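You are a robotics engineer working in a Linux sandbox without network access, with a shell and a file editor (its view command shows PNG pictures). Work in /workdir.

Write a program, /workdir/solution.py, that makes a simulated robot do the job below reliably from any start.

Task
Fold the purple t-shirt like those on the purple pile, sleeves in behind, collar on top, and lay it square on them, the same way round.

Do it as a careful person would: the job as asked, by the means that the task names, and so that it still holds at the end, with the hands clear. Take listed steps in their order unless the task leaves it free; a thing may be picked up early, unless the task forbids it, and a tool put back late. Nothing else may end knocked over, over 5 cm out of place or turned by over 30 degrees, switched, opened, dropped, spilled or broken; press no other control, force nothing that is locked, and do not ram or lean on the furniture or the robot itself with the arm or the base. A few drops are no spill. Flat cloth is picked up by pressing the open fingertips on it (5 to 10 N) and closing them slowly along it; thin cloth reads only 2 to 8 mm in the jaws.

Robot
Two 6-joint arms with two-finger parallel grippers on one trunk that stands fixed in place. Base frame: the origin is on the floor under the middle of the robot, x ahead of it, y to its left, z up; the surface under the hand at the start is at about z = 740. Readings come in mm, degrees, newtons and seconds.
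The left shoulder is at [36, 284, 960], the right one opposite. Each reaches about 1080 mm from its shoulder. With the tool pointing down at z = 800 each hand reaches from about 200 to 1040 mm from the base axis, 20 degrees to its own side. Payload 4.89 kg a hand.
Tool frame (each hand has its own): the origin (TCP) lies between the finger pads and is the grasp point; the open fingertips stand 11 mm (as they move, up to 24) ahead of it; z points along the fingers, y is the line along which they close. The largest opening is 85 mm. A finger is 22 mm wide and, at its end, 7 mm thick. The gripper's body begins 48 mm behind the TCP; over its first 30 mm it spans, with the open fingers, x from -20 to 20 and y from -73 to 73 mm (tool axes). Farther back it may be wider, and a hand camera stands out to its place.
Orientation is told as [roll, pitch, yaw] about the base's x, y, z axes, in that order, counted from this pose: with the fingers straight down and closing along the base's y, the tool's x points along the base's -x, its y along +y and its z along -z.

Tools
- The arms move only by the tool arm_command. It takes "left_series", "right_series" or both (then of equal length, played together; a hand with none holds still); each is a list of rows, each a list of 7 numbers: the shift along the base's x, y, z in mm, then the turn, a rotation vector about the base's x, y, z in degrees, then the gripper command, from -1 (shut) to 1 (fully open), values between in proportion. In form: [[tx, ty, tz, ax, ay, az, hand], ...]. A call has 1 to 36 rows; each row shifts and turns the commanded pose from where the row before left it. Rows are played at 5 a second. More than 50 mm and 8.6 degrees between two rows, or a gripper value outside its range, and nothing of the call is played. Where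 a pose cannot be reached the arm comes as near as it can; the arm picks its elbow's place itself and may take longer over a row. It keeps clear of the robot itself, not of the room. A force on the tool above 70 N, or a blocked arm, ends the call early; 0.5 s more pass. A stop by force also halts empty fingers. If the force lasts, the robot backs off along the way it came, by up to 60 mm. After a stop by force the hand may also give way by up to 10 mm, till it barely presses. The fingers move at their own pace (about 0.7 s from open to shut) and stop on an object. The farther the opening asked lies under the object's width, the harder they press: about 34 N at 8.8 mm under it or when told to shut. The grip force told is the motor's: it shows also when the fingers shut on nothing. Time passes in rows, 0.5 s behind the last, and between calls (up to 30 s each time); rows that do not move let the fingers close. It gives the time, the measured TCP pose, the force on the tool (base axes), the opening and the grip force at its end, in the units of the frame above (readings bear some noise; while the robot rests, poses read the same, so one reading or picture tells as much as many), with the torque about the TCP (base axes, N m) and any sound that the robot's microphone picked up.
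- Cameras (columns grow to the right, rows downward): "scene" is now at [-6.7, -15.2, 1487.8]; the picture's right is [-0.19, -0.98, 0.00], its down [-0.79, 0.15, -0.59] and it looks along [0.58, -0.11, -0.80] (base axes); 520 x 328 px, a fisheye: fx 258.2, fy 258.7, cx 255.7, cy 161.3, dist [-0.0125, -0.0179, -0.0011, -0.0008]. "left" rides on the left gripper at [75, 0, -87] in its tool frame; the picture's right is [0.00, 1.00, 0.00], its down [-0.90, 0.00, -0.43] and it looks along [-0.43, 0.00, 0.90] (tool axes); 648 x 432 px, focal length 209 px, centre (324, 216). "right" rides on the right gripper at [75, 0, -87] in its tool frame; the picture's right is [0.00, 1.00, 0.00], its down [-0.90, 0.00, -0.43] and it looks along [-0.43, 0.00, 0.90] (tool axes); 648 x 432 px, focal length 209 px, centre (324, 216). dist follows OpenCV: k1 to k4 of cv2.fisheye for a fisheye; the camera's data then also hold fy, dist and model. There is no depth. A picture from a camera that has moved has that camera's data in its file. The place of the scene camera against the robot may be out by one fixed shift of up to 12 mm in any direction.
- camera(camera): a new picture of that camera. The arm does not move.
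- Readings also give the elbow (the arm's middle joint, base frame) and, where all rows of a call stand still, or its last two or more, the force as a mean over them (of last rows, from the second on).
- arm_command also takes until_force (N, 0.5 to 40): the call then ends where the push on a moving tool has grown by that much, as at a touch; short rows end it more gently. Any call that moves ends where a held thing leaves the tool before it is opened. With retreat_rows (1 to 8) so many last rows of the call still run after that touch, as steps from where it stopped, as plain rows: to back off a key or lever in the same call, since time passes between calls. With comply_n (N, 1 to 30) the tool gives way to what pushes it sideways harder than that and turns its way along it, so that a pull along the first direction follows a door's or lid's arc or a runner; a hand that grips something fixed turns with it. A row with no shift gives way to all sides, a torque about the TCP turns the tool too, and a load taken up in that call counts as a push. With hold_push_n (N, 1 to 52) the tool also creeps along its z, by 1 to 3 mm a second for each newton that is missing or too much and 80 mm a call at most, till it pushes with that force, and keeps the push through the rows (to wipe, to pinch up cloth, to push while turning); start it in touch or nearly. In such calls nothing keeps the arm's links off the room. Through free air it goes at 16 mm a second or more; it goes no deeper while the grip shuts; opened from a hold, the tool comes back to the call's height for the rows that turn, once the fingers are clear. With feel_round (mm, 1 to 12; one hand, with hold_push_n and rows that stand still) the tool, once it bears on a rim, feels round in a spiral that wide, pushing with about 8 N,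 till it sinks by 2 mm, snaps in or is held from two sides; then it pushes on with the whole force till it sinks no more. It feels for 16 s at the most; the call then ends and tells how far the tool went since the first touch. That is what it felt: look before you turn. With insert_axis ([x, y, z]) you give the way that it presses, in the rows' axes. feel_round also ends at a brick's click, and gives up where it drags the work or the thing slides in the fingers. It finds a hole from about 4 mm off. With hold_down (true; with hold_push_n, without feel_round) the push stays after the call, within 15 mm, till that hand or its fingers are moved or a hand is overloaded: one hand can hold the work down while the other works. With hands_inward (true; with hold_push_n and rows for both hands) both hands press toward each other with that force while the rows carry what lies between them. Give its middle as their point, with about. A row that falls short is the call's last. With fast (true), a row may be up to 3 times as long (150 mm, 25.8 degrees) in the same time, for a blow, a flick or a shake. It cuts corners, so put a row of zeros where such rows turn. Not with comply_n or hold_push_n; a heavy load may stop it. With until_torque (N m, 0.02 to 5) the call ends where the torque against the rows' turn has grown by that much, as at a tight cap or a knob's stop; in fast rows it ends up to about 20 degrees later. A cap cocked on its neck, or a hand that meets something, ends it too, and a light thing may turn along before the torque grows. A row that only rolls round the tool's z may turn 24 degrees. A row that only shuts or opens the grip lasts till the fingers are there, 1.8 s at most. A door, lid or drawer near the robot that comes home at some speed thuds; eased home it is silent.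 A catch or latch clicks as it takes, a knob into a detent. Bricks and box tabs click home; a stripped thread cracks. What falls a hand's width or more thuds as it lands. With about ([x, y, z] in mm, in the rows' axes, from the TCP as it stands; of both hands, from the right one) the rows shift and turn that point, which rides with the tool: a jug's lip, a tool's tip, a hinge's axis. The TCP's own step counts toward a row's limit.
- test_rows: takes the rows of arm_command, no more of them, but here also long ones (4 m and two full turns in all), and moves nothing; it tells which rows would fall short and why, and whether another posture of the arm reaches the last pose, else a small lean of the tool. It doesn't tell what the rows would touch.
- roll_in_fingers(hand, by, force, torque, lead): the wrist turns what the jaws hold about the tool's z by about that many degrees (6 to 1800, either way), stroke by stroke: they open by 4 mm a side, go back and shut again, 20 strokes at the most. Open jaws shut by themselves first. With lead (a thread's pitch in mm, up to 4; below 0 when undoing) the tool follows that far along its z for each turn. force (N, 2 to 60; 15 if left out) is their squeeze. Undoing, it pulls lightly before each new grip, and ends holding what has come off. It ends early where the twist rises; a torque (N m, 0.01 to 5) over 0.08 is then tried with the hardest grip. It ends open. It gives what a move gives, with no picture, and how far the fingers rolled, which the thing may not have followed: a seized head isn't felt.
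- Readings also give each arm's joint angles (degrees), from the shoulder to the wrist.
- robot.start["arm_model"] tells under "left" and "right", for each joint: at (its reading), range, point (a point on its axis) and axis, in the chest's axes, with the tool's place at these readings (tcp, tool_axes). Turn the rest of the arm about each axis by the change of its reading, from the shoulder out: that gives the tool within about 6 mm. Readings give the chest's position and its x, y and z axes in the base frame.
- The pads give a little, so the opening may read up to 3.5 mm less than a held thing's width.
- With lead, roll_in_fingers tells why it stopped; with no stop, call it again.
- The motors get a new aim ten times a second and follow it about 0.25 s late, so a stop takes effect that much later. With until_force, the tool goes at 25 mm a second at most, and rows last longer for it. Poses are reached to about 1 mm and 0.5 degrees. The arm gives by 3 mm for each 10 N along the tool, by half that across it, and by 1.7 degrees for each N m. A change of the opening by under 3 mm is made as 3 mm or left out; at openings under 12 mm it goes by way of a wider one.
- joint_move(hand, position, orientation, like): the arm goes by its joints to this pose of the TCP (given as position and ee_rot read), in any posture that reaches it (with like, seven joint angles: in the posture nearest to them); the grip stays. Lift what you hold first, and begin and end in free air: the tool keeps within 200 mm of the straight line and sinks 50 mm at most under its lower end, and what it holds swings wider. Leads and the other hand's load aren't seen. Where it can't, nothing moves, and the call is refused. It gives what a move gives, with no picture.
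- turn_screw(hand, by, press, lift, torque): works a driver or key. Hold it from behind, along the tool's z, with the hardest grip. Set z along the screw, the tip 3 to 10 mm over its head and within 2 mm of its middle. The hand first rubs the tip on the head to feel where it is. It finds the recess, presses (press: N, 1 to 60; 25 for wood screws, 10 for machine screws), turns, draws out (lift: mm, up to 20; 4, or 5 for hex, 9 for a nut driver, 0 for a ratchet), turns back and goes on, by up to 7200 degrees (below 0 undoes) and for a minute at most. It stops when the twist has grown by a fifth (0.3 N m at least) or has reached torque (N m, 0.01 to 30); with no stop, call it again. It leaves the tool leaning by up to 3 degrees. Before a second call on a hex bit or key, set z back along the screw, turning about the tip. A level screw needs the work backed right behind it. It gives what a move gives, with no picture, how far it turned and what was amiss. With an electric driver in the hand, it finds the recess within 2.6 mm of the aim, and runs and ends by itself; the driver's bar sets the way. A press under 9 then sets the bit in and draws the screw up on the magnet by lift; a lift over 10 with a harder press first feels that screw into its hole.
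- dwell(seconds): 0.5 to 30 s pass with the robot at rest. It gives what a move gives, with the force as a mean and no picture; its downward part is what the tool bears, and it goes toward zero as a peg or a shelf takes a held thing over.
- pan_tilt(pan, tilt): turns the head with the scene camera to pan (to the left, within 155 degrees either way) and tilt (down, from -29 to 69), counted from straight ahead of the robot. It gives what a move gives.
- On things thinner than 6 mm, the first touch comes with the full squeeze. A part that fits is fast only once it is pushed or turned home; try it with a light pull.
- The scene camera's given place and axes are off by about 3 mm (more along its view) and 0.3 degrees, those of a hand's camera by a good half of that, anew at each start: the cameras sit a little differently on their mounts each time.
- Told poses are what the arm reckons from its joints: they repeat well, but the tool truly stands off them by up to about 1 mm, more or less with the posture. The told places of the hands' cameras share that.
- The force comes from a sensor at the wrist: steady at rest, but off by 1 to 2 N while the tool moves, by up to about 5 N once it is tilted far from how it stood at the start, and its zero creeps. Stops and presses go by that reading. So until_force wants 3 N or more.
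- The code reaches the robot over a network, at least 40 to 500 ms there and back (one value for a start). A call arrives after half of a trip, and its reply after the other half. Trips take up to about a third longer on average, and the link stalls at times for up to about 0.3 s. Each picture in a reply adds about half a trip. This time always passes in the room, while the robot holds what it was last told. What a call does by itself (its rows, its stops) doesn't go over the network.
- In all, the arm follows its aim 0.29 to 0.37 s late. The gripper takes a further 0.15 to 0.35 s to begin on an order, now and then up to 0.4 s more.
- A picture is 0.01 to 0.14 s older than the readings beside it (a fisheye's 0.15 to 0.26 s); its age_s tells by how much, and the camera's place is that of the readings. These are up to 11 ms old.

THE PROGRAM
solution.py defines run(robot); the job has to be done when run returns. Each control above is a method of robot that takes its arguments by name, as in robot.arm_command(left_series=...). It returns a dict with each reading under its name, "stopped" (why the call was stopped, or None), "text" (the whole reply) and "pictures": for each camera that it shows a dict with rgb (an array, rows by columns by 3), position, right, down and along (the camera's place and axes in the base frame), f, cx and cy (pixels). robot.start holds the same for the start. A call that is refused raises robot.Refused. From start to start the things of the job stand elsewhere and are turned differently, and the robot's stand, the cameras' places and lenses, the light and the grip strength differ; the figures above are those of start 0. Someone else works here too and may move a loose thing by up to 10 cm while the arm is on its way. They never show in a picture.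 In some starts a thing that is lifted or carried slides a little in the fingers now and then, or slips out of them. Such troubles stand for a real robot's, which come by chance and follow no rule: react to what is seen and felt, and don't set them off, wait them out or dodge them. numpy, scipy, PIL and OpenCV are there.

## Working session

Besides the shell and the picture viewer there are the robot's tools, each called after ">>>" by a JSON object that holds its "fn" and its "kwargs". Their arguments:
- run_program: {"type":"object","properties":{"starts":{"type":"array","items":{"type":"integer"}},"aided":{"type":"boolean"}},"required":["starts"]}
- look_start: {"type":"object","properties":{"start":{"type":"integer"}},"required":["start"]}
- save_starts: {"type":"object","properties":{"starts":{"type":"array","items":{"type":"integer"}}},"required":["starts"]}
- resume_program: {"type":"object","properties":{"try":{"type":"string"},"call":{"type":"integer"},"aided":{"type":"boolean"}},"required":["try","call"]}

Start 0 reads:
clock: 0.0
left_position: [523.2, 201.9, 1091.4]
left_ee_rot: [0.1, 0.0, 0.0]
left_contact_force: [0.0, 0.0, 0.0]
left_ft_torque: [0.0, 0.0, 0.0]
left_opening: 85.2
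left_gripper_force: 0.1
left_joint angles: [10.1, 0.8, 0.0, 96.8, 97.5, 90.1, 10.1]
left_elbow: [64.2, 411.9, 1384.8]
right_position: [506.2, -241.2, 1104.6]
right_ee_rot: [0.0, 0.0, -0.1]
right_contact_force: [0.0, 0.0, 0.0]
right_ft_torque: [0.0, 0.0, 0.0]
right_opening: 85.2
right_gripper_force: 0.1
right_joint angles: [5.6, -3.9, 0.0, 99.3, 95.5, 90.0, 5.7]
right_elbow: [31.0, -416.1, 1384.0]
chest position: [0.0, 0.0, 959.9]
chest axes: [[1.0, 0.0, 0.0], [0.0, 1.0, 0.0], [0.0, 0.0, 1.0]]
head pan, tilt: [-10.9, 53.6]
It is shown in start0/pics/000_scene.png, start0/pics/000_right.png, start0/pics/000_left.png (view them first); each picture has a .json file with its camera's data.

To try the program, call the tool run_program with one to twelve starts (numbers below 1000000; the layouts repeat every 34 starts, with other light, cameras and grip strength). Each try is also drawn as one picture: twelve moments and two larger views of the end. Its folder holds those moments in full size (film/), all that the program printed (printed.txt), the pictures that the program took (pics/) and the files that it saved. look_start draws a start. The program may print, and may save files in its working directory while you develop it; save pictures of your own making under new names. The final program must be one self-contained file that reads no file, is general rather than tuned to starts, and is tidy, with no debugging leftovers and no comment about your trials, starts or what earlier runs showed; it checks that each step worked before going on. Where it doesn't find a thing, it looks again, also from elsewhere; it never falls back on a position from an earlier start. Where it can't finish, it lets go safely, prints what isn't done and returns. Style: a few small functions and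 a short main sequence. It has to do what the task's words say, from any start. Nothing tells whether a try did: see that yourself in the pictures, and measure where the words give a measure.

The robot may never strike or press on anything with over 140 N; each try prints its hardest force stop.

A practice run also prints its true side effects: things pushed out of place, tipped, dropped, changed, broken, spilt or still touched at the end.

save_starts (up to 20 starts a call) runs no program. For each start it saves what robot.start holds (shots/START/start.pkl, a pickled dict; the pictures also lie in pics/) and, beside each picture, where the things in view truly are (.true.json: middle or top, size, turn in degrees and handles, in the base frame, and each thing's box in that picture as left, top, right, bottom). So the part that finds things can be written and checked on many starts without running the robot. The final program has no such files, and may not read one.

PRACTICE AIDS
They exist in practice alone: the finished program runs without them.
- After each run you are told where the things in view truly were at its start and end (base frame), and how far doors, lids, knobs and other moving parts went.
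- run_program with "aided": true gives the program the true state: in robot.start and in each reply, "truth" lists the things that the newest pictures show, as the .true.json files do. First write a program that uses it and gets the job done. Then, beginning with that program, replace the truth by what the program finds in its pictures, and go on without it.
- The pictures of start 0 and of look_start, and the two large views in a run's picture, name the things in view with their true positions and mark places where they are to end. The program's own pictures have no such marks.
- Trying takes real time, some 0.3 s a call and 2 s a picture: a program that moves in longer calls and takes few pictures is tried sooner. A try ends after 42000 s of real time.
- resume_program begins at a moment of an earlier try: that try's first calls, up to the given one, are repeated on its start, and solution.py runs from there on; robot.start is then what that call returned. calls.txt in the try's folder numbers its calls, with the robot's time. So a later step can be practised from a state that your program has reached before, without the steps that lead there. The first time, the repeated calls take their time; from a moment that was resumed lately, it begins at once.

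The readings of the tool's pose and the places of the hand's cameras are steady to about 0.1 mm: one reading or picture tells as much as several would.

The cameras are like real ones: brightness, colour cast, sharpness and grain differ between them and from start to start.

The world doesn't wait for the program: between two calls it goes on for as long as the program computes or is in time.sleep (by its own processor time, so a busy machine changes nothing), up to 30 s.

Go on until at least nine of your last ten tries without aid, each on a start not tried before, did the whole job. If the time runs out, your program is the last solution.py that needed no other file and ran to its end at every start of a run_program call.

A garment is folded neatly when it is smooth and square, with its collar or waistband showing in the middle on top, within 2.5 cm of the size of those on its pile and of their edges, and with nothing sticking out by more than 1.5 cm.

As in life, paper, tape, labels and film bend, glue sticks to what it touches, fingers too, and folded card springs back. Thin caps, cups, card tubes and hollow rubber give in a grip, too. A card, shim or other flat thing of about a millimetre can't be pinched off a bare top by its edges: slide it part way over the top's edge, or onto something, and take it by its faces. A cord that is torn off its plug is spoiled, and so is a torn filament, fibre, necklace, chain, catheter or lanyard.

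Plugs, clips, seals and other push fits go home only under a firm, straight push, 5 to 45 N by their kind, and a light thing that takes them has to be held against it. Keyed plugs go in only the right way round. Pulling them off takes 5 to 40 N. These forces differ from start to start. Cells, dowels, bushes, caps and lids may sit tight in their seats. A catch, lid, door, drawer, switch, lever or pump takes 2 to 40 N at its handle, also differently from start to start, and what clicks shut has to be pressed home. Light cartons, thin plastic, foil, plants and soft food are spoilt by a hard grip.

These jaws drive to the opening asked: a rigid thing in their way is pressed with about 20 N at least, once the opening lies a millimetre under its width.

```bash
cd /workdir; ls -laR . | head -50; cat start0/pics/*.json; nproc; free -g; python3 -c "import cv2, numpy, scipy; print(cv2.__version__, numpy.__version__, scipy.__version__)"
```

```text
.:
total 16
drwxr-xr-x  4 agent agent 4096 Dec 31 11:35 .
drwxr-xr-x 22 root  root  4096 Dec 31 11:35 ..
drwxr-xr-x  2 agent agent 4096 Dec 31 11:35 pics
drwxr-xr-x  3 agent agent 4096 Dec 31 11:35 start0

./pics:
total 8
drwxr-xr-x 2 agent agent 4096 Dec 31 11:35 .
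drwxr-xr-x 4 agent agent 4096 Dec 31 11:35 ..

./start0:
total 12
drwxr-xr-x 3 agent agent 4096 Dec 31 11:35 .
drwxr-xr-x 4 agent agent 4096 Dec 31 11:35 ..
drwxr-xr-x 2 agent agent 4096 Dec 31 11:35 pics

./start0/pics:
total 956
drwxr-xr-x 2 agent agent   4096 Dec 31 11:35 .
drwxr-xr-x 3 agent agent   4096 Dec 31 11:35 ..
-rw-r--r-- 1 agent agent    193 Jan  1  1970 000_left.json
-rw-r--r-- 1 agent agent 320779 Jan  1  1970 000_left.png
-rw-r--r-- 1 agent agent    194 Jan  1  1970 000_right.json
-rw-r--r-- 1 agent agent 395600 Jan  1  1970 000_right.png
-rw-r--r-- 1 agent agent    273 Jan  1  1970 000_scene.json
-rw-r--r-- 1 agent agent 235015 Jan  1  1970 000_scene.png
{"position": [448.5, 201.8, 1178.5], "right": [-0.001, 1.0, 0.0032], "down": [0.9029, -0.0006, 0.4297], "along": [0.4297, 0.0033, -0.9029], "f": 208.8, "cx": 324.0, "cy": 216.0, "age_s": 0.028}{"position": [430.6, -241.8, 1191.9], "right": [0.0004, 1.0, 0.0025], "down": [0.9029, -0.0015, 0.4297], "along": [0.4297, 0.0021, -0.9029], "f": 208.8, "cx": 324.0, "cy": 216.0, "age_s": 0.028}{"position": [-6.7, -15.2, 1487.8], "right": [-0.1883, -0.9821, 0.0], "down": [-0.79, 0.1515, -0.5941], "along": [0.5835, -0.1119, -0.8044], "f": 258.2, "cx": 255.7, "cy": 161.3, "fy": 258.7, "dist": [-0.0125, -0.0179, -0.0011, -0.0008], "model": "fisheye", "age_s": 0.213}2
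               total        used        free      shared  buff/cache   available
Mem:               3           0           3           0           0           3
Swap:              0           0           0
4.12.0 2.3.5 1.16.1
```

View /workdir/start0/pics/000_scene.png

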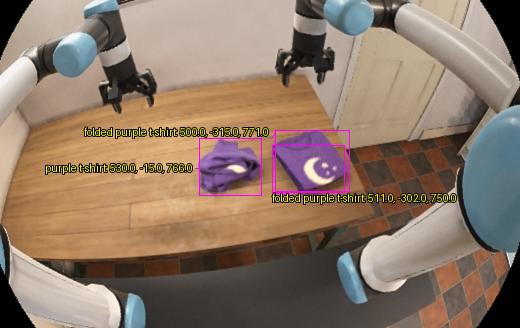

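View /workdir/start0/pics/000_right.png

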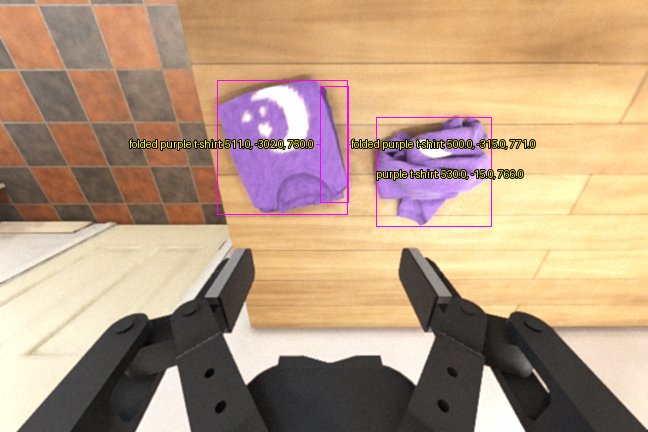

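View /workdir/start0/pics/000_left.png

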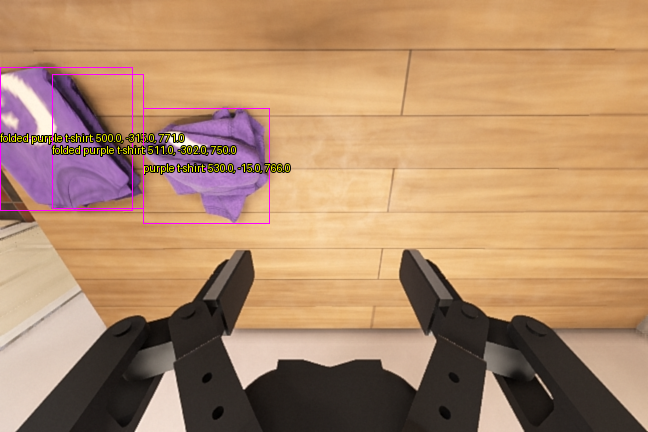

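>>> {"fn": "save_starts", "kwargs": {"starts": [0,1,2,3,4,5,6,7,8,9,10,11,12,13,14,15,16,17,18,19]}}

```text
shots/0: start.pkl, pics/000_scene.true.json, pics/000_right.true.json, pics/000_left.true.json
shots/1: start.pkl, pics/000_scene.true.json, pics/000_right.true.json, pics/000_left.true.json
shots/2: start.pkl, pics/000_scene.true.json, pics/000_right.true.json, pics/000_left.true.json
shots/3: start.pkl, pics/000_scene.true.json, pics/000_right.true.json, pics/000_left.true.json
shots/4: start.pkl, pics/000_scene.true.json, pics/000_right.true.json, pics/000_left.true.json
shots/5: start.pkl, pics/000_scene.true.json, pics/000_right.true.json, pics/000_left.true.json
shots/6: start.pkl, pics/000_scene.true.json, pics/000_right.true.json, pics/000_left.true.json
shots/7: start.pkl, pics/000_scene.true.json, pics/000_right.true.json, pics/000_left.true.json
shots/8: start.pkl, pics/000_scene.true.json, pics/000_right.true.json, pics/000_left.true.json
shots/9: start.pkl, pics/000_scene.true.json, pics/000_right.true.json, pics/000_left.true.json
shots/10: start.pkl, pics/000_scene.true.json, pics/000_right.true.json, pics/000_left.true.json
shots/11: start.pkl, pics/000_scene.true.json, pics/000_right.true.json, pics/000_left.true.json
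shots/12: start.pkl, pics/000_scene.true.json, pics/000_right.true.json, pics/000_left.true.json
shots/13: start.pkl, pics/000_scene.true.json, pics/000_right.true.json, pics/000_left.true.json
shots/14: start.pkl, pics/000_scene.true.json, pics/000_right.true.json, pics/000_left.true.json
shots/15: start.pkl, pics/000_scene.true.json, pics/000_right.true.json, pics/000_left.true.json
shots/16: start.pkl, pics/000_scene.true.json, pics/000_right.true.json, pics/000_left.true.json
shots/17: start.pkl, pics/000_scene.true.json, pics/000_right.true.json, pics/000_left.true.json
shots/18: start.pkl, pics/000_scene.true.json, pics/000_right.true.json, pics/000_left.true.json
shots/19: start.pkl, pics/000_scene.true.json, pics/000_right.true.json, pics/000_left.true.json
```

>>> {"fn": "look_start", "kwargs": {"start": 1}}

```text
clock: 0.0
left_position: [692.9, 353.1, 1058.0]
left_ee_rot: [0.0, 0.0, 0.0]
left_contact_force: [0.0, 0.0, 0.0]
left_ft_torque: [0.0, 0.0, 0.0]
left_opening: 85.1
left_gripper_force: 0.1
left_joint angles: [-6.1, 18.6, 0.0, 80.7, 99.2, 90.0, -6.1]
left_elbow: [194.9, 427.1, 1363.0]
right_position: [581.0, -270.3, 1082.5]
right_ee_rot: [0.0, 0.0, 0.1]
right_contact_force: [0.0, 0.0, 0.0]
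right_ft_torque: [0.0, 0.0, 0.0]
right_opening: 85.1
right_gripper_force: 0.1
right_joint angles: [1.7, 5.1, 0.0, 93.5, 98.6, 90.0, 1.7]
right_elbow: [98.2, -411.9, 1383.1]
chest position: [-0.1, 0.0, 960.1]
chest axes: [[1.0, -0.0002, 0.0], [0.0002, 1.0, 0.0], [0.0, 0.0, 1.0]]
head pan, tilt: [1.7, 28.3]
pictures: runs/002_start1/pics/000_scene.png, runs/002_start1/pics/000_right.png, runs/002_start1/pics/000_left.png
```

```bash
cd /workdir; ls -R shots/0; cat shots/0/pics/*.true.json; python3 -c "
import pickle
s=pickle.load(open('shots/0/start.pkl','rb'))
for k,v in s.items():
    if k=='pictures':
        for c,p in v.items(): print(c,{a:(b.shape if hasattr(b,'shape') and b.ndim>1 else b) for a,b in p.items()})
    else: print(k,':',v)
"; pip list 2>/dev/null; which gcc g++ cc clang
```

```text
shots/0:
pics
start.pkl

shots/0/pics:
000_left.json
000_left.png
000_left.true.json
000_right.json
000_right.png
000_right.true.json
000_scene.json
000_scene.png
000_scene.true.json
{"time_s": 0.0, "things": [{"name": "purple t-shirt", "centre": [530.0, -15.0, 766.0], "corners": [[432.0, 22.0, 750.0], [520.0, -133.0, 760.0], [671.0, -9.0, 746.0], [468.0, 87.0, 747.0]], "top_z": 822.0, "own_corners": [[435.0, 20.0, 742.0], [568.0, -80.0, 742.0], [583.0, -57.0, 756.0], [497.0, 57.0, 741.0]], "lies_open": 0.2, "neck": [645.0, -64.0, 748.0], "box": [143, 108, 269, 223]}, {"name": "folded purple t-shirt", "centre": [500.0, -315.0, 771.0], "size": [215.0, 244.0, 21.0], "yaw": -76.0, "tilt": 0, "foot_top_z": [761.0, 781.0], "box": [0, 67, 132, 210]}, {"name": "folded purple t-shirt", "centre": [511.0, -302.0, 750.0], "size": [215.0, 244.0, 21.0], "yaw": -78.0, "tilt": 0, "foot_top_z": [738.0, 762.0], "box": [52, 74, 143, 208]}]}{"time_s": 0.0, "things": [{"name": "purple t-shirt",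 "centre": [530.0, -15.0, 766.0], "corners": [[432.0, 22.0, 750.0], [520.0, -133.0, 760.0], [671.0, -9.0, 746.0], [468.0, 87.0, 747.0]], "top_z": 822.0, "own_corners": [[435.0, 20.0, 742.0], [568.0, -80.0, 742.0], [583.0, -57.0, 756.0], [497.0, 57.0, 741.0]], "lies_open": 0.2, "neck": [645.0, -64.0, 748.0], "box": [376, 117, 491, 226]}, {"name": "folded purple t-shirt", "centre": [500.0, -315.0, 771.0], "size": [215.0, 244.0, 21.0], "yaw": -76.0, "tilt": 0, "foot_top_z": [761.0, 781.0], "box": [217, 80, 347, 214]}, {"name": "folded purple t-shirt", "centre": [511.0, -302.0, 750.0], "size": [215.0, 244.0, 21.0], "yaw": -78.0, "tilt": 0, "foot_top_z": [738.0, 762.0], "box": [320, 86, 348, 202]}]}{"time_s": 0.0, "things": [{"name": "purple t-shirt", "centre": [530.0, -15.0, 766.0], "corners": [[432.0, 22.0, 750.0], [520.0, -133.0, 760.0], [671.0, -9.0, 746.0], [468.0, 87.0, 747.0]], "top_z": 822.0, "own_corners": [[435.0, 20.0, 742.0], [568.0, -80.0, 742.0], [583.0, -57.0, 756.0], [497.0, 57.0, 741.0]], "lies_open": 0.2, "neck": [645.0, -64.0, 748.0], "box": [199, 138, 261, 195]}, {"name": "folded purple t-shirt", "centre": [500.0, -315.0, 771.0], "size": [215.0, 244.0, 21.0], "yaw": -76.0, "tilt": 0, "foot_top_z": [761.0, 781.0], "box": [275, 130, 349, 191]}, {"name": "folded purple t-shirt", "centre": [511.0, -302.0, 750.0], "size": [215.0, 244.0, 21.0], "yaw": -78.0, "tilt": 0, "foot_top_z": [738.0, 762.0], "box": [272, 145, 344, 192]}]}stopped : None
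text : clock: 0.0
left_position: [523.2, 201.9, 1091.4]
left_ee_rot: [0.1, 0.0, 0.0]
left_contact_force: [0.0, 0.0, 0.0]
left_ft_torque: [0.0, 0.0, 0.0]
left_opening: 85.2
left_gripper_force: 0.1
left_joint angles: [10.1, 0.8, 0.0, 96.8, 97.5, 90.1, 10.1]
left_elbow: [64.2, 411.9, 1384.8]
right_position: [506.2, -241.2, 1104.6]
right_ee_rot: [0.0, 0.0, -0.1]
right_contact_force: [0.0, 0.0, 0.0]
right_ft_torque: [0.0, 0.0, 0.0]
right_opening: 85.2
right_gripper_force: 0.1
right_joint angles: [5.6, -3.9, 0.0, 99.3, 95.5, 90.0, 5.7]
right_elbow: [31.0, -416.1, 1384.0]
chest position: [0.0, 0.0, 959.9]
chest axes: [[1.0, 0.0, 0.0], [0.0, 1.0, 0.0], [0.0, 0.0, 1.0]]
head pan, tilt: [-10.9, 53.6]
clock : 0.0
left_position : [523.2, 201.9, 1091.4]
left_ee_rot : [0.1, 0.0, 0.0]
left_contact_force : [0.0, 0.0, 0.0]
left_ft_torque : [0.0, 0.0, 0.0]
left_opening : 85.2
left_gripper_force : 0.1
left_joint angles : [10.1, 0.8, 0.0, 96.8, 97.5, 90.1, 10.1]
left_elbow : [64.2, 411.9, 1384.8]
right_position : [506.2, -241.2, 1104.6]
right_ee_rot : [0.0, 0.0, -0.1]
right_contact_force : [0.0, 0.0, 0.0]
right_ft_torque : [0.0, 0.0, 0.0]
right_opening : 85.2
right_gripper_force : 0.1
right_joint angles : [5.6, -3.9, 0.0, 99.3, 95.5, 90.0, 5.7]
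right_elbow : [31.0, -416.1, 1384.0]
chest position : [0.0, 0.0, 959.9]
chest axes : [[1.0, 0.0, 0.0], [0.0, 1.0, 0.0], [0.0, 0.0, 1.0]]
head pan, tilt : [-10.9, 53.6]
scene {'position': array([  -6.7,  -15.2, 1487.8]), 'right': array([-0.1883, -0.9821,  0.    ]), 'down': array([-0.79  ,  0.1515, -0.5941]), 'along': array([ 0.5835, -0.1119, -0.8044]), 'f': 258.2, 'cx': 255.7, 'cy': 161.3, 'fy': 258.7, 'dist': array([-0.0125, -0.0179, -0.0011, -0.0008]), 'model': 'fisheye', 'age_s': 0.213, 'rgb': (328, 520, 3)}
right {'position': array([ 430.6, -241.8, 1191.9]), 'right': array([4.0e-04, 1.0e+00, 2.5e-03]), 'down': array([ 0.9029, -0.0015,  0.4297]), 'along': array([ 0.4297,  0.0021, -0.9029]), 'f': 208.8, 'cx': 324.0, 'cy': 216.0, 'age_s': 0.028, 'rgb': (432, 648, 3)}
left {'position': array([ 448.5,  201.8, 1178.5]), 'right': array([-0.001 ,  1.    ,  0.0032]), 'down': array([ 9.029e-01, -6.000e-04,  4.297e-01]), 'along': array([ 0.4297,  0.0033, -0.9029]), 'f': 208.8, 'cx': 324.0, 'cy': 216.0, 'age_s': 0.028, 'rgb': (432, 648, 3)}
arm_model : {'left': {'at': [10.05, 0.76, 0.0, 96.78, 97.5, 90.07, 10.09], 'range': [[-170.0, 170.0], [-95.0, 112.0], [0.0, 0.0], [2.0, 164.0], [-66.0, 273.0], [-170.0, 170.0], [-175.0, 175.0]], 'point': [[60.0, 420.0, 0.0], [35.9, 284.1, 0.0], [35.9, 284.1, 0.0], [64.4, 412.1, 425.0], [447.0, 344.3, 373.5], [424.8, 219.2, 373.5], [523.2, 201.9, 273.4]], 'axis': [[0.0, 0.0, -1.0], [0.1745, 0.9847, 0.0], [0.0, 0.0, 0.0], [0.1745, 0.9847, 0.0], [-0.1745, -0.9847, 0.0], [0.9847, -0.1745, -0.0008], [0.0005, -0.0013, 1.0]], 'slides': [False, False, False, False, False, False, False], 'tcp': [523.2, 202.1, 131.3], 'tool_axes': [[-1.0, -0.0007, 0.0005], [-0.0007, 1.0, 0.0013], [-0.0005, 0.0013, -1.0]]}, 'right': {'at': [5.63, -3.86, 0.0, 99.34, 95.45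, 89.98, 5.69], 'range': [[-170.0, 170.0], [-95.0, 112.0], [0.0, 0.0], [2.0, 164.0], [-66.0, 273.0], [-170.0, 170.0], [-175.0, 175.0]], 'point': [[60.0, -420.0, 0.0], [46.5, -282.7, 0.0], [46.5, -282.7, 0.0], [30.9, -415.8, 424.0], [419.2, -377.5, 386.6], [406.7, -251.2, 386.6], [506.2, -241.3, 286.5]], 'axis': [[0.0, 0.0, 1.0], [-0.0981, 0.9952, 0.0], [0.0, 0.0, 0.0], [-0.0981, 0.9952, 0.0], [0.0981, -0.9952, 0.0], [-0.9952, -0.0981, 0.0005], [-0.0006, 0.0004, -1.0]], 'slides': [False, False, False, False, False, False, False], 'tcp': [506.1, -241.3, 144.5], 'tool_axes': [[-1.0, 0.001, 0.0006], [0.001, 1.0, 0.0004], [-0.0006, 0.0004, -1.0]]}}which: no gcc in (/usr/local/sbin:/usr/local/bin:/usr/sbin:/usr/bin:/sbin:/bin)
which: no g++ in (/usr/local/sbin:/usr/local/bin:/usr/sbin:/usr/bin:/sbin:/bin)
which: no cc in (/usr/local/sbin:/usr/local/bin:/usr/sbin:/usr/bin:/sbin:/bin)
which: no clang in (/usr/local/sbin:/usr/local/bin:/usr/sbin:/usr/bin:/sbin:/bin)
```

>>> {"fn": "save_starts", "kwargs": {"starts": [20,21,22,23,24,25,26,27,28,29,30,31,32,33,34,35]}}

```text
shots/20: start.pkl, pics/000_scene.true.json, pics/000_right.true.json, pics/000_left.true.json
shots/21: start.pkl, pics/000_scene.true.json, pics/000_right.true.json, pics/000_left.true.json
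shots/22: start.pkl, pics/000_scene.true.json, pics/000_right.true.json, pics/000_left.true.json
shots/23: start.pkl, pics/000_scene.true.json, pics/000_right.true.json, pics/000_left.true.json
shots/24: start.pkl, pics/000_scene.true.json, pics/000_right.true.json, pics/000_left.true.json
shots/25: start.pkl, pics/000_scene.true.json, pics/000_right.true.json, pics/000_left.true.json
shots/26: start.pkl, pics/000_scene.true.json, pics/000_right.true.json, pics/000_left.true.json
shots/27: start.pkl, pics/000_scene.true.json, pics/000_right.true.json, pics/000_left.true.json
shots/28: start.pkl, pics/000_scene.true.json, pics/000_right.true.json, pics/000_left.true.json
shots/29: start.pkl, pics/000_scene.true.json, pics/000_right.true.json, pics/000_left.true.json
shots/30: start.pkl, pics/000_scene.true.json, pics/000_right.true.json, pics/000_left.true.json
shots/31: start.pkl, pics/000_scene.true.json, pics/000_right.true.json, pics/000_left.true.json
shots/32: start.pkl, pics/000_scene.true.json, pics/000_right.true.json, pics/000_left.true.json
shots/33: start.pkl, pics/000_scene.true.json, pics/000_right.true.json, pics/000_left.true.json
shots/34: start.pkl, pics/000_scene.true.json, pics/000_right.true.json, pics/000_left.true.json
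shots/35: start.pkl, pics/000_scene.true.json, pics/000_right.true.json, pics/000_left.true.json
```

View /workdir/pics/m0.png

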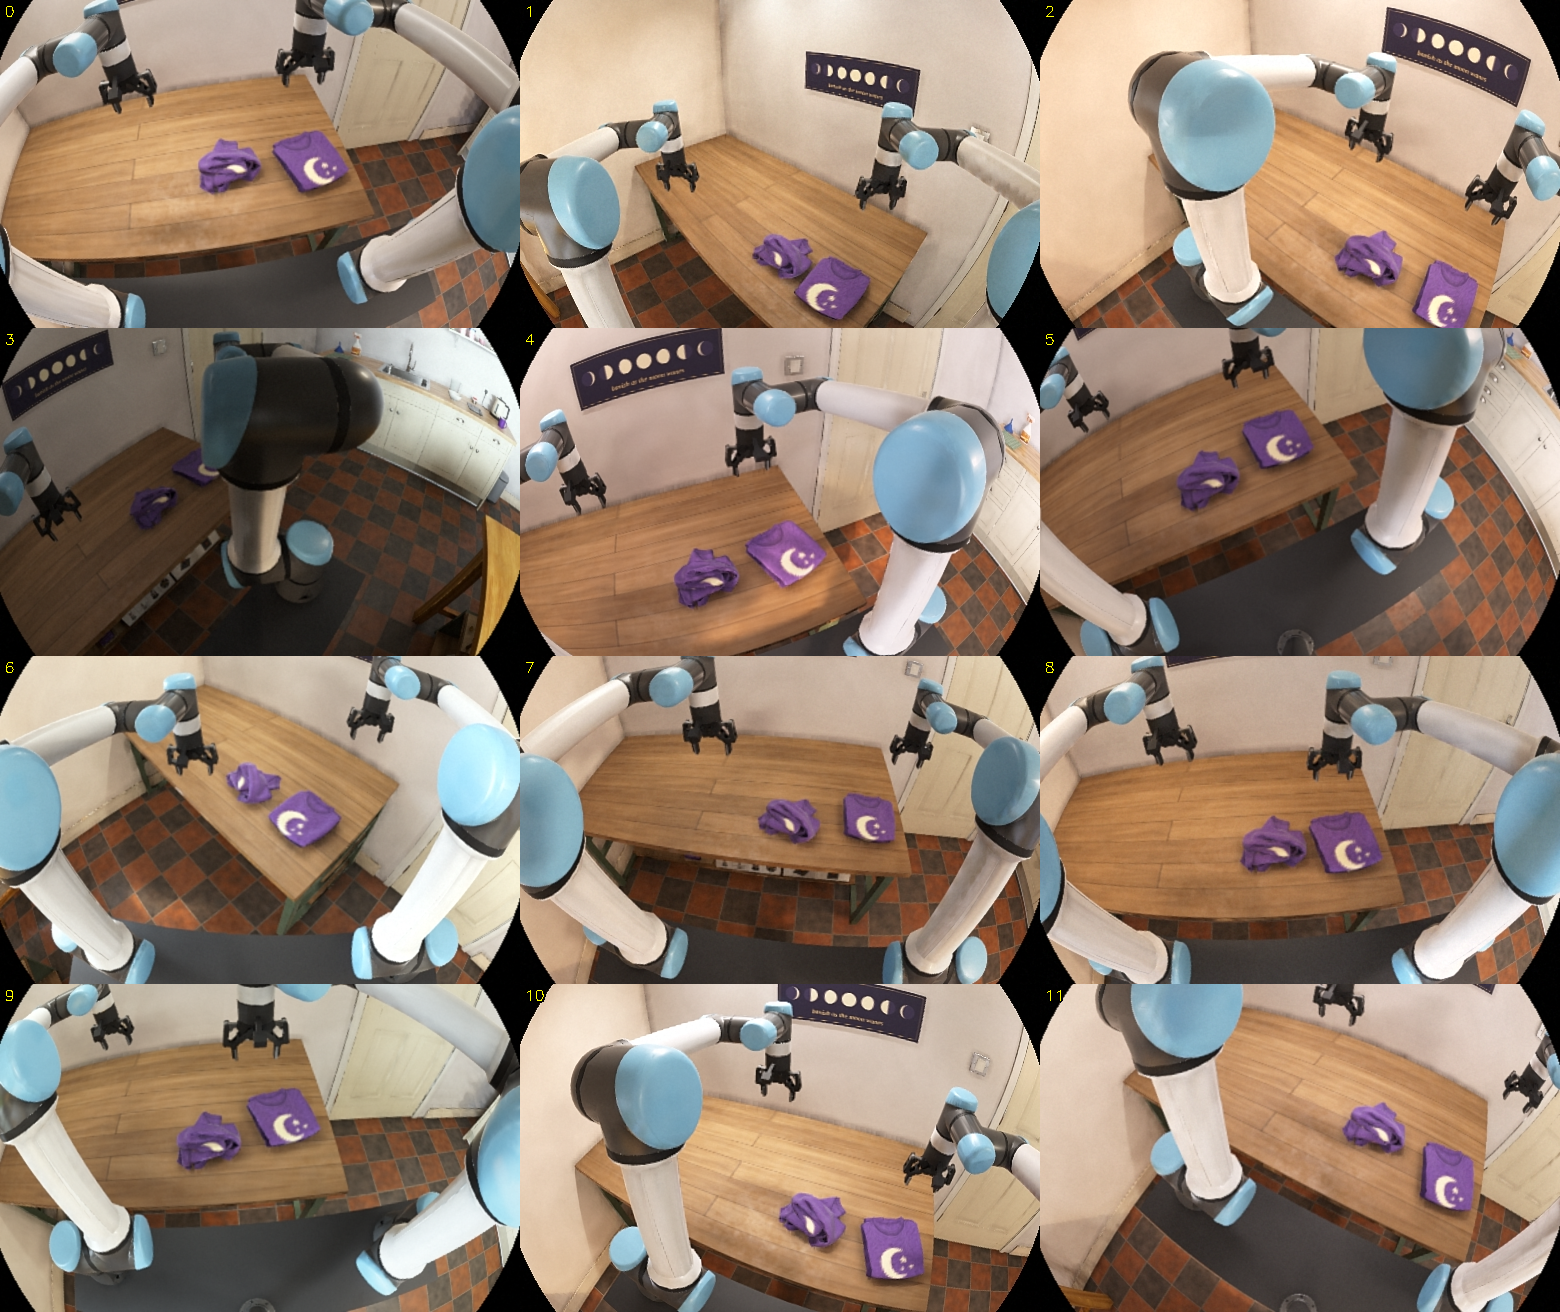

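View /workdir/pics/m1.png

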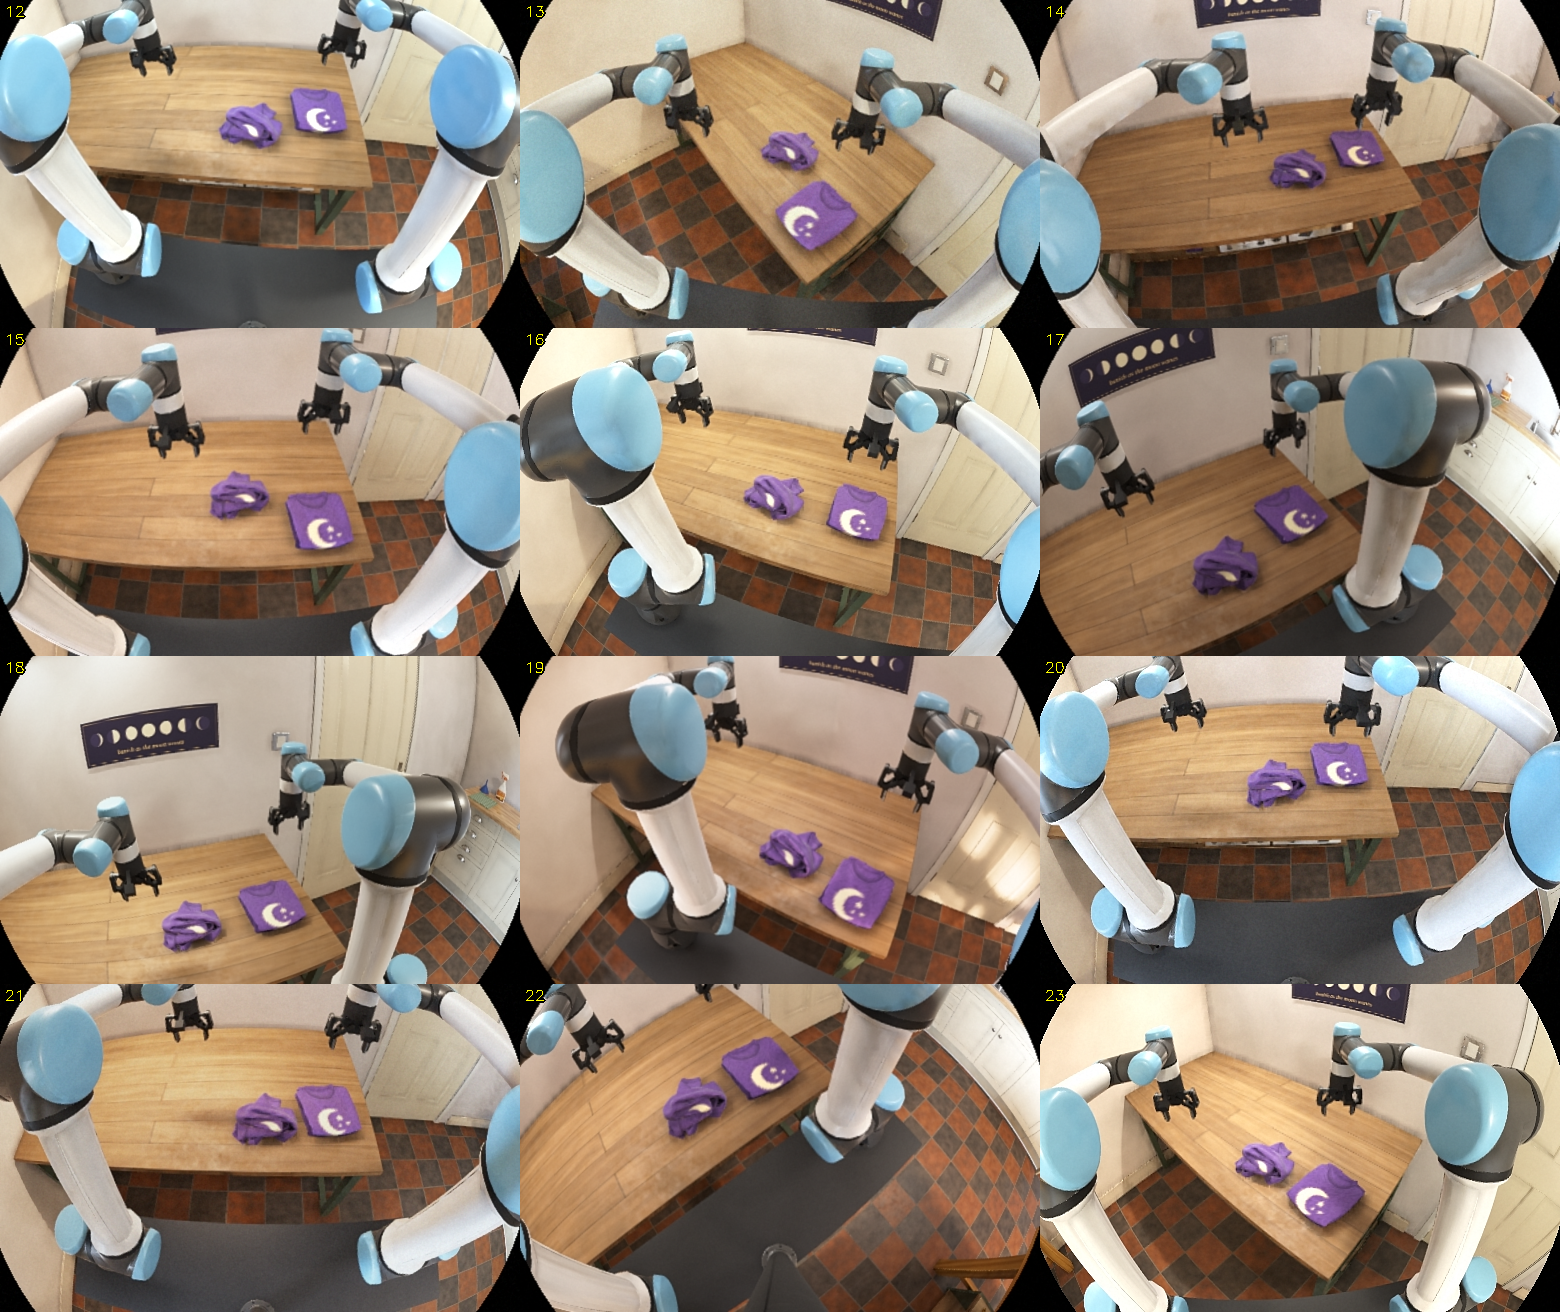

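View /workdir/pics/m2.png

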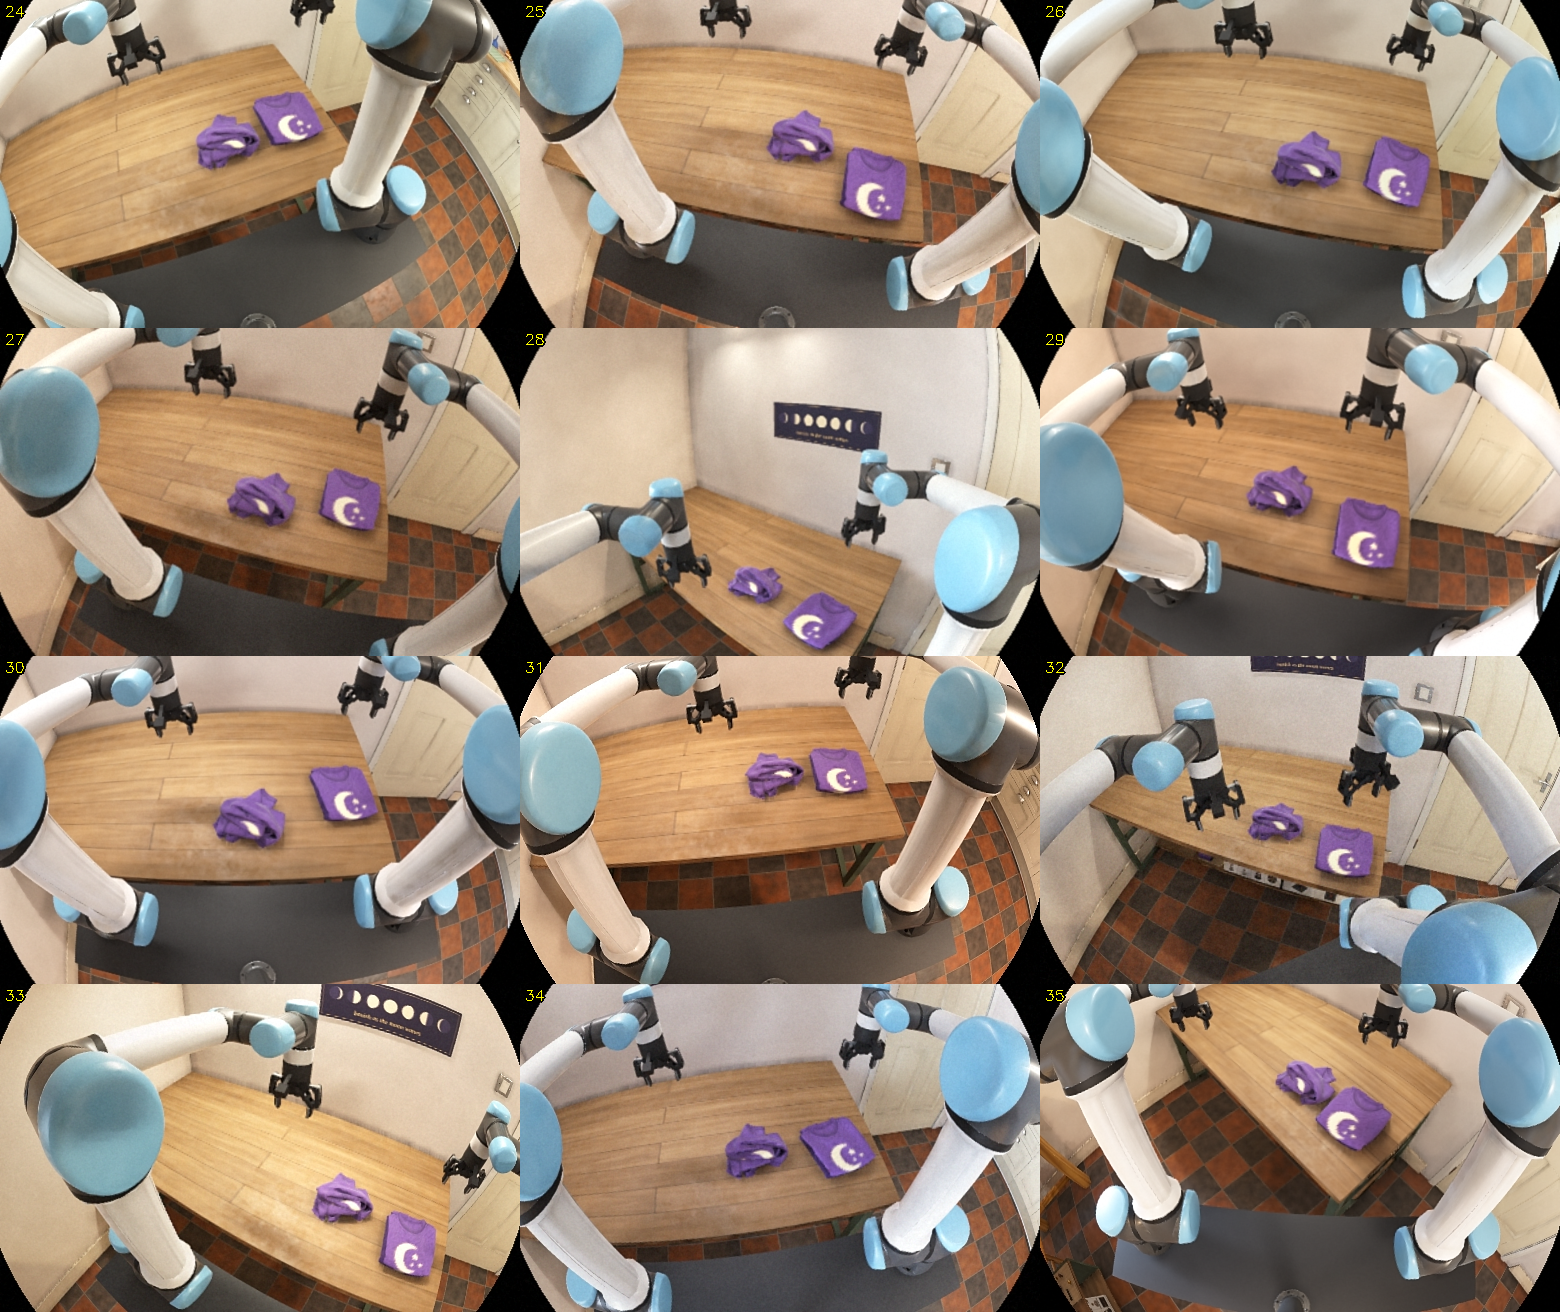

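```bash
cd /workdir; cat > dev/lib.py <<'E'
import numpy as np, cv2, time
from scipy.spatial.transform import Rotation as Rot
HANDS=('left','right')
R0=np.diag([-1.,1.,-1.])
def rot(rpy): return Rot.from_euler('xyz',rpy,degrees=True)
def project(p,P):
    d=np.asarray(P,float)-p['position']
    x,y,z=d@p['right'],d@p['down'],d@p['along']
    if p.get('model')=='fisheye':
        r=np.hypot(x,y)+1e-9; t=np.arctan2(r,z); k=p['dist']
        td=t*(1+k[0]*t**2+k[1]*t**4+k[2]*t**6+k[3]*t**8)
        u,v=p['cx']+p['f']*td*x/r,p['cy']+p['fy']*td*y/r
        bad=t>1.25
    else:
        bad=z<1; z=np.maximum(z,1)
        u,v=p['cx']+p['f']*x/z,p['cy']+p['f']*y/z
    return np.stack([np.where(bad,-1e4,u),np.where(bad,-1e4,v)],-1)
def topview(p,x0,x1,y0,y1,res,z=740):
    X,Y=np.meshgrid(np.arange(x1,x0,-res),np.arange(y1,y0,-res),indexing='ij')
    uv=project(p,np.stack([X,Y,np.full(X.shape,z)],-1)).astype(np.float32)
    return cv2.remap(p['rgb'],uv[...,0],uv[...,1],cv2.INTER_CUBIC)
class Rig:
    def __init__(s,robot):
        s.r=robot; s.last=robot.start; s.t0=time.time()
        s.pos={h:np.array(s.last[h+'_position'],float) for h in HANDS}
        s.rot={h:rot(s.last[h+'_ee_rot']) for h in HANDS}
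        s.grip={h:(1. if s.last[h+'_opening']>80 else -1. if s.last[h+'_gripper_force']>5 else s.last[h+'_opening']/42.5-1) for h in HANDS}
    def note(s,o,tag=''):
        s.last=o
        print(tag,'t=%.1f real=%.0f'%(o['clock'],time.time()-s.t0),o['stopped'],*[(h[0],o[h+'_position'],o[h+'_ee_rot'],'F',o[h+'_contact_force'],o[h+'_opening']) for h in HANDS],list(o.get('pictures',{})))
        for t in o.get('truth',[]) or []:
            if t['name']=='purple t-shirt': print('     ',{k:v for k,v in t.items() if k not in('name','box')})
    def go(s,step=45,n=None,hold=0,tag='',**kw):
        goals={h:kw.pop(h) for h in HANDS if h in kw}
        d={}
        N=1
        for h,g in goals.items():
            p=s.pos[h] if g.get('p') is None else np.array(g['p'],float)
            r=s.rot[h] if g.get('r') is None else rot(g['r'])
            rv=(r*s.rot[h].inv()).as_rotvec(degrees=True)
            d[h]=(p-s.pos[h],rv,g.get('g',s.grip[h]),p,r)
            N=max(N,int(np.ceil(np.linalg.norm(d[h][0])/step)),int(np.ceil(np.linalg.norm(rv)/8)))
        N=max(N,n or 1)
        ser={h:[[*(v[0]/N),*(v[1]/N),s.grip[h]+(v[2]-s.grip[h])*(i+1)/N] for i in range(N)]+[[0]*6+[v[2]]]*hold for h,v in d.items()}
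        for k in range(0,N+hold,36):
            o=s.r.arm_command(**{h+'_series':[[float(x) for x in r] for r in v[k:k+36]] for h,v in ser.items()},**kw)
        for h,v in d.items():
            s.grip[h]=v[2]
            if o['stopped'] or 'hold_push_n' in kw: s.pos[h]=np.array(o[h+'_position'],float); s.rot[h]=v[4]
            else: s.pos[h],s.rot[h]=v[3],v[4]
        s.note(o,tag); return o
    def pic(s,c):
        o=s.r.camera(camera=c); s.note(o,'pic '+c) if 'clock' in o else None
        return o['pictures'][c]
E
cat > dev/e1.py <<'E'
def run(robot):
    import os
    print(os.getcwd(), os.listdir('.'))
    g=Rig(robot)
    o=robot.pan_tilt(pan=0,tilt=55); g.note(o); print(o['text'])
    o=g.go(left=dict(p=[500,450,1100]),right=dict(p=[500,-310,900],r=[0,-25,0])); print(o['text'])
    g.pic('right'); g.pic('scene')
    g.go(right=dict(p=[560,-20,900],r=[0,25,0]))
    g.pic('right')
    g.go(right=dict(p=[560,-310,880],r=[0,25,0]))
    g.pic('right')
    g.go(right=dict(p=[500,-400,1100],r=[0,0,0]))
    g.go(left=dict(p=[530,-15,900]))
    g.pic('left')
    o=g.go(left=dict(p=[530,-15,745]),until_force=8); print(o['text'])
    g.go(left=dict(g=-1),n=6,hold=2)
    g.go(left=dict(p=[530,100,1250]))
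    g.pic('scene');g.pic('left');g.pic('right')
E
cat dev/lib.py dev/e1.py > solution.py
```

```text
(no output)
```

>>> {"fn": "run_program", "kwargs": {"starts": [0], "aided": true}}

```text
start 0: the program ran to its end; ended at 33 s after 17 calls; force stops 0; side effects: moon tee is still touched; picture: runs/004_start0/film.png
truly, at the start (base frame, mm): purple t-shirt middle [530.0, -15.0, 766.0], its own corners (two of the hem, then the upper outer ends) [[435.0, 20.0, 742.0], [568.0, -80.0, 742.0], [583.0, -57.0, 756.0], [497.0, 57.0, 741.0]], the middle of its top edge [645.0, -64.0, 748.0], 20% lying open; folded purple t-shirt middle [500.0, -315.0, 771.0], turned -76.0 degrees; folded purple t-shirt middle [511.0, -302.0, 750.0], turned -78.0 degrees
truly, at the end (base frame, mm): purple t-shirt middle [528.0, 98.0, 1191.0], its own corners (two of the hem, then the upper outer ends) [[469.0, 146.0, 1123.0], [579.0, 34.0, 1114.0], [577.0, 50.0, 1211.0], [499.0, 137.0, 1105.0]], the middle of its top edge [617.0, 55.0, 1150.0], 13% lying open; folded purple t-shirt middle [500.0, -315.0, 771.0], turned -76.0 degrees; folded purple t-shirt middle [511.0, -302.0, 750.0], turned -78.0 degrees
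as much as was asked; the commanded pose now lies on the row's line, as far along as the tool got ('l', [530.4, -15.3, 772.2], [-0.2, 0.0, 0.1], 'F', [0.1, 0.1, 4.3], 85.5) ('r', [500.5, -400.4, 1100.1], [0.1, 0.2, 0.1], 'F', [-0.1, 0.4, 0.1], 85.2) []
      {'centre': [531.0, -16.0, 756.0], 'corners': [[432.0, 22.0, 750.0], [542.0, -131.0, 754.0], [675.0, -4.0, 746.0], [468.0, 87.0, 747.0]], 'top_z': 792.0, 'own_corners': [[435.0, 20.0, 742.0], [568.0, -80.0, 742.0], [587.0, -57.0, 756.0], [495.0, 55.0, 741.0]], 'lies_open': 0.2, 'neck': [652.0, -60.0, 747.0]}
clock: 24.4
left_position: [530.4, -15.3, 772.2]
left_ee_rot: [-0.2, 0.0, 0.1]
left_contact_force: [0.1, 0.1, 4.3]
left_ft_torque: [-0.12, 0.05, 0.01]
left_opening: 85.5
left_gripper_force: 0.8
left_joint angles: [30.7, 37.2, 0.0, 99.4, 136.7, 89.8, 30.7]
left_elbow: [277.0, 283.1, 1299.0]
right_position: [500.5, -400.4, 1100.1]
right_ee_rot: [0.1, 0.2, 0.1]
right_contact_force: [-0.1, 0.4, 0.1]
right_ft_torque: [-0.06, -0.01, 0.0]
right_opening: 85.2
right_gripper_force: 0.1
right_joint angles: [-15.2, -9.4, 0.0, 104.8, 95.2, 89.9, -15.3]
right_elbow: [-5.0, -395.1, 1379.0]
left joints allow a turn about the tool's z of: [200.0, -140.0]
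chest position: [0.0, 0.0, 959.9]
chest axes: [[1.0, 0.0, 0.0], [0.0, 1.0, 0.0], [0.0, 0.0, 1.0]]
head pan, tilt: [0.0, 55.0]
stopped in row 4 (left hand): the force on the tool changed by as much as was asked; the commanded pose now lies on the row's line, as far along as the tool got
 t=28.2 real=312 None ('l', [532.9, -16.1, 781.6], [-0.4, -0.5, 0.1], 'F', [2.4, 1.2, 24.5], 14.8) ('r', [500.1, -400.3, 1100.3], [0.1, 0.1, 0.1], 'F', [0.1, 0.2, 0.1], 85.2) []
      {'centre': [534.0, -17.0, 757.0], 'corners': [[438.0, 11.0, 743.0], [564.0, -112.0, 756.0], [678.0, -25.0, 747.0], [478.0, 92.0, 748.0]], 'top_z': 800.0, 'own_corners': [[439.0, 32.0, 743.0], [566.0, -74.0, 741.0], [586.0, -69.0, 766.0], [500.0, 56.0, 741.0]], 'lies_open': 0.19, 'neck': [648.0, -78.0, 749.0]}
 t=31.5 real=429 None ('l', [529.4, 100.5, 1248.0], [0.1, 0.1, 0.1], 'F', [0.0, -0.2, -0.8], 13.2) ('r', [500.6, -400.3, 1100.0], [0.1, 0.2, 0.1], 'F', [-0.2, 0.3, 0.1], 85.2) []
      {'centre': [528.0, 97.0, 1191.0], 'corners': [[429.0, 135.0, 1150.0], [468.0, 29.0, 1114.0], [644.0, 85.0, 1144.0], [566.0, 157.0, 1149.0]], 'top_z': 1266.0, 'own_corners': [[469.0, 143.0, 1122.0], [579.0, 32.0, 1114.0], [578.0, 51.0, 1211.0], [500.0, 134.0, 1104.0]], 'lies_open': 0.13, 'neck': [618.0, 55.0, 1151.0]}
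```

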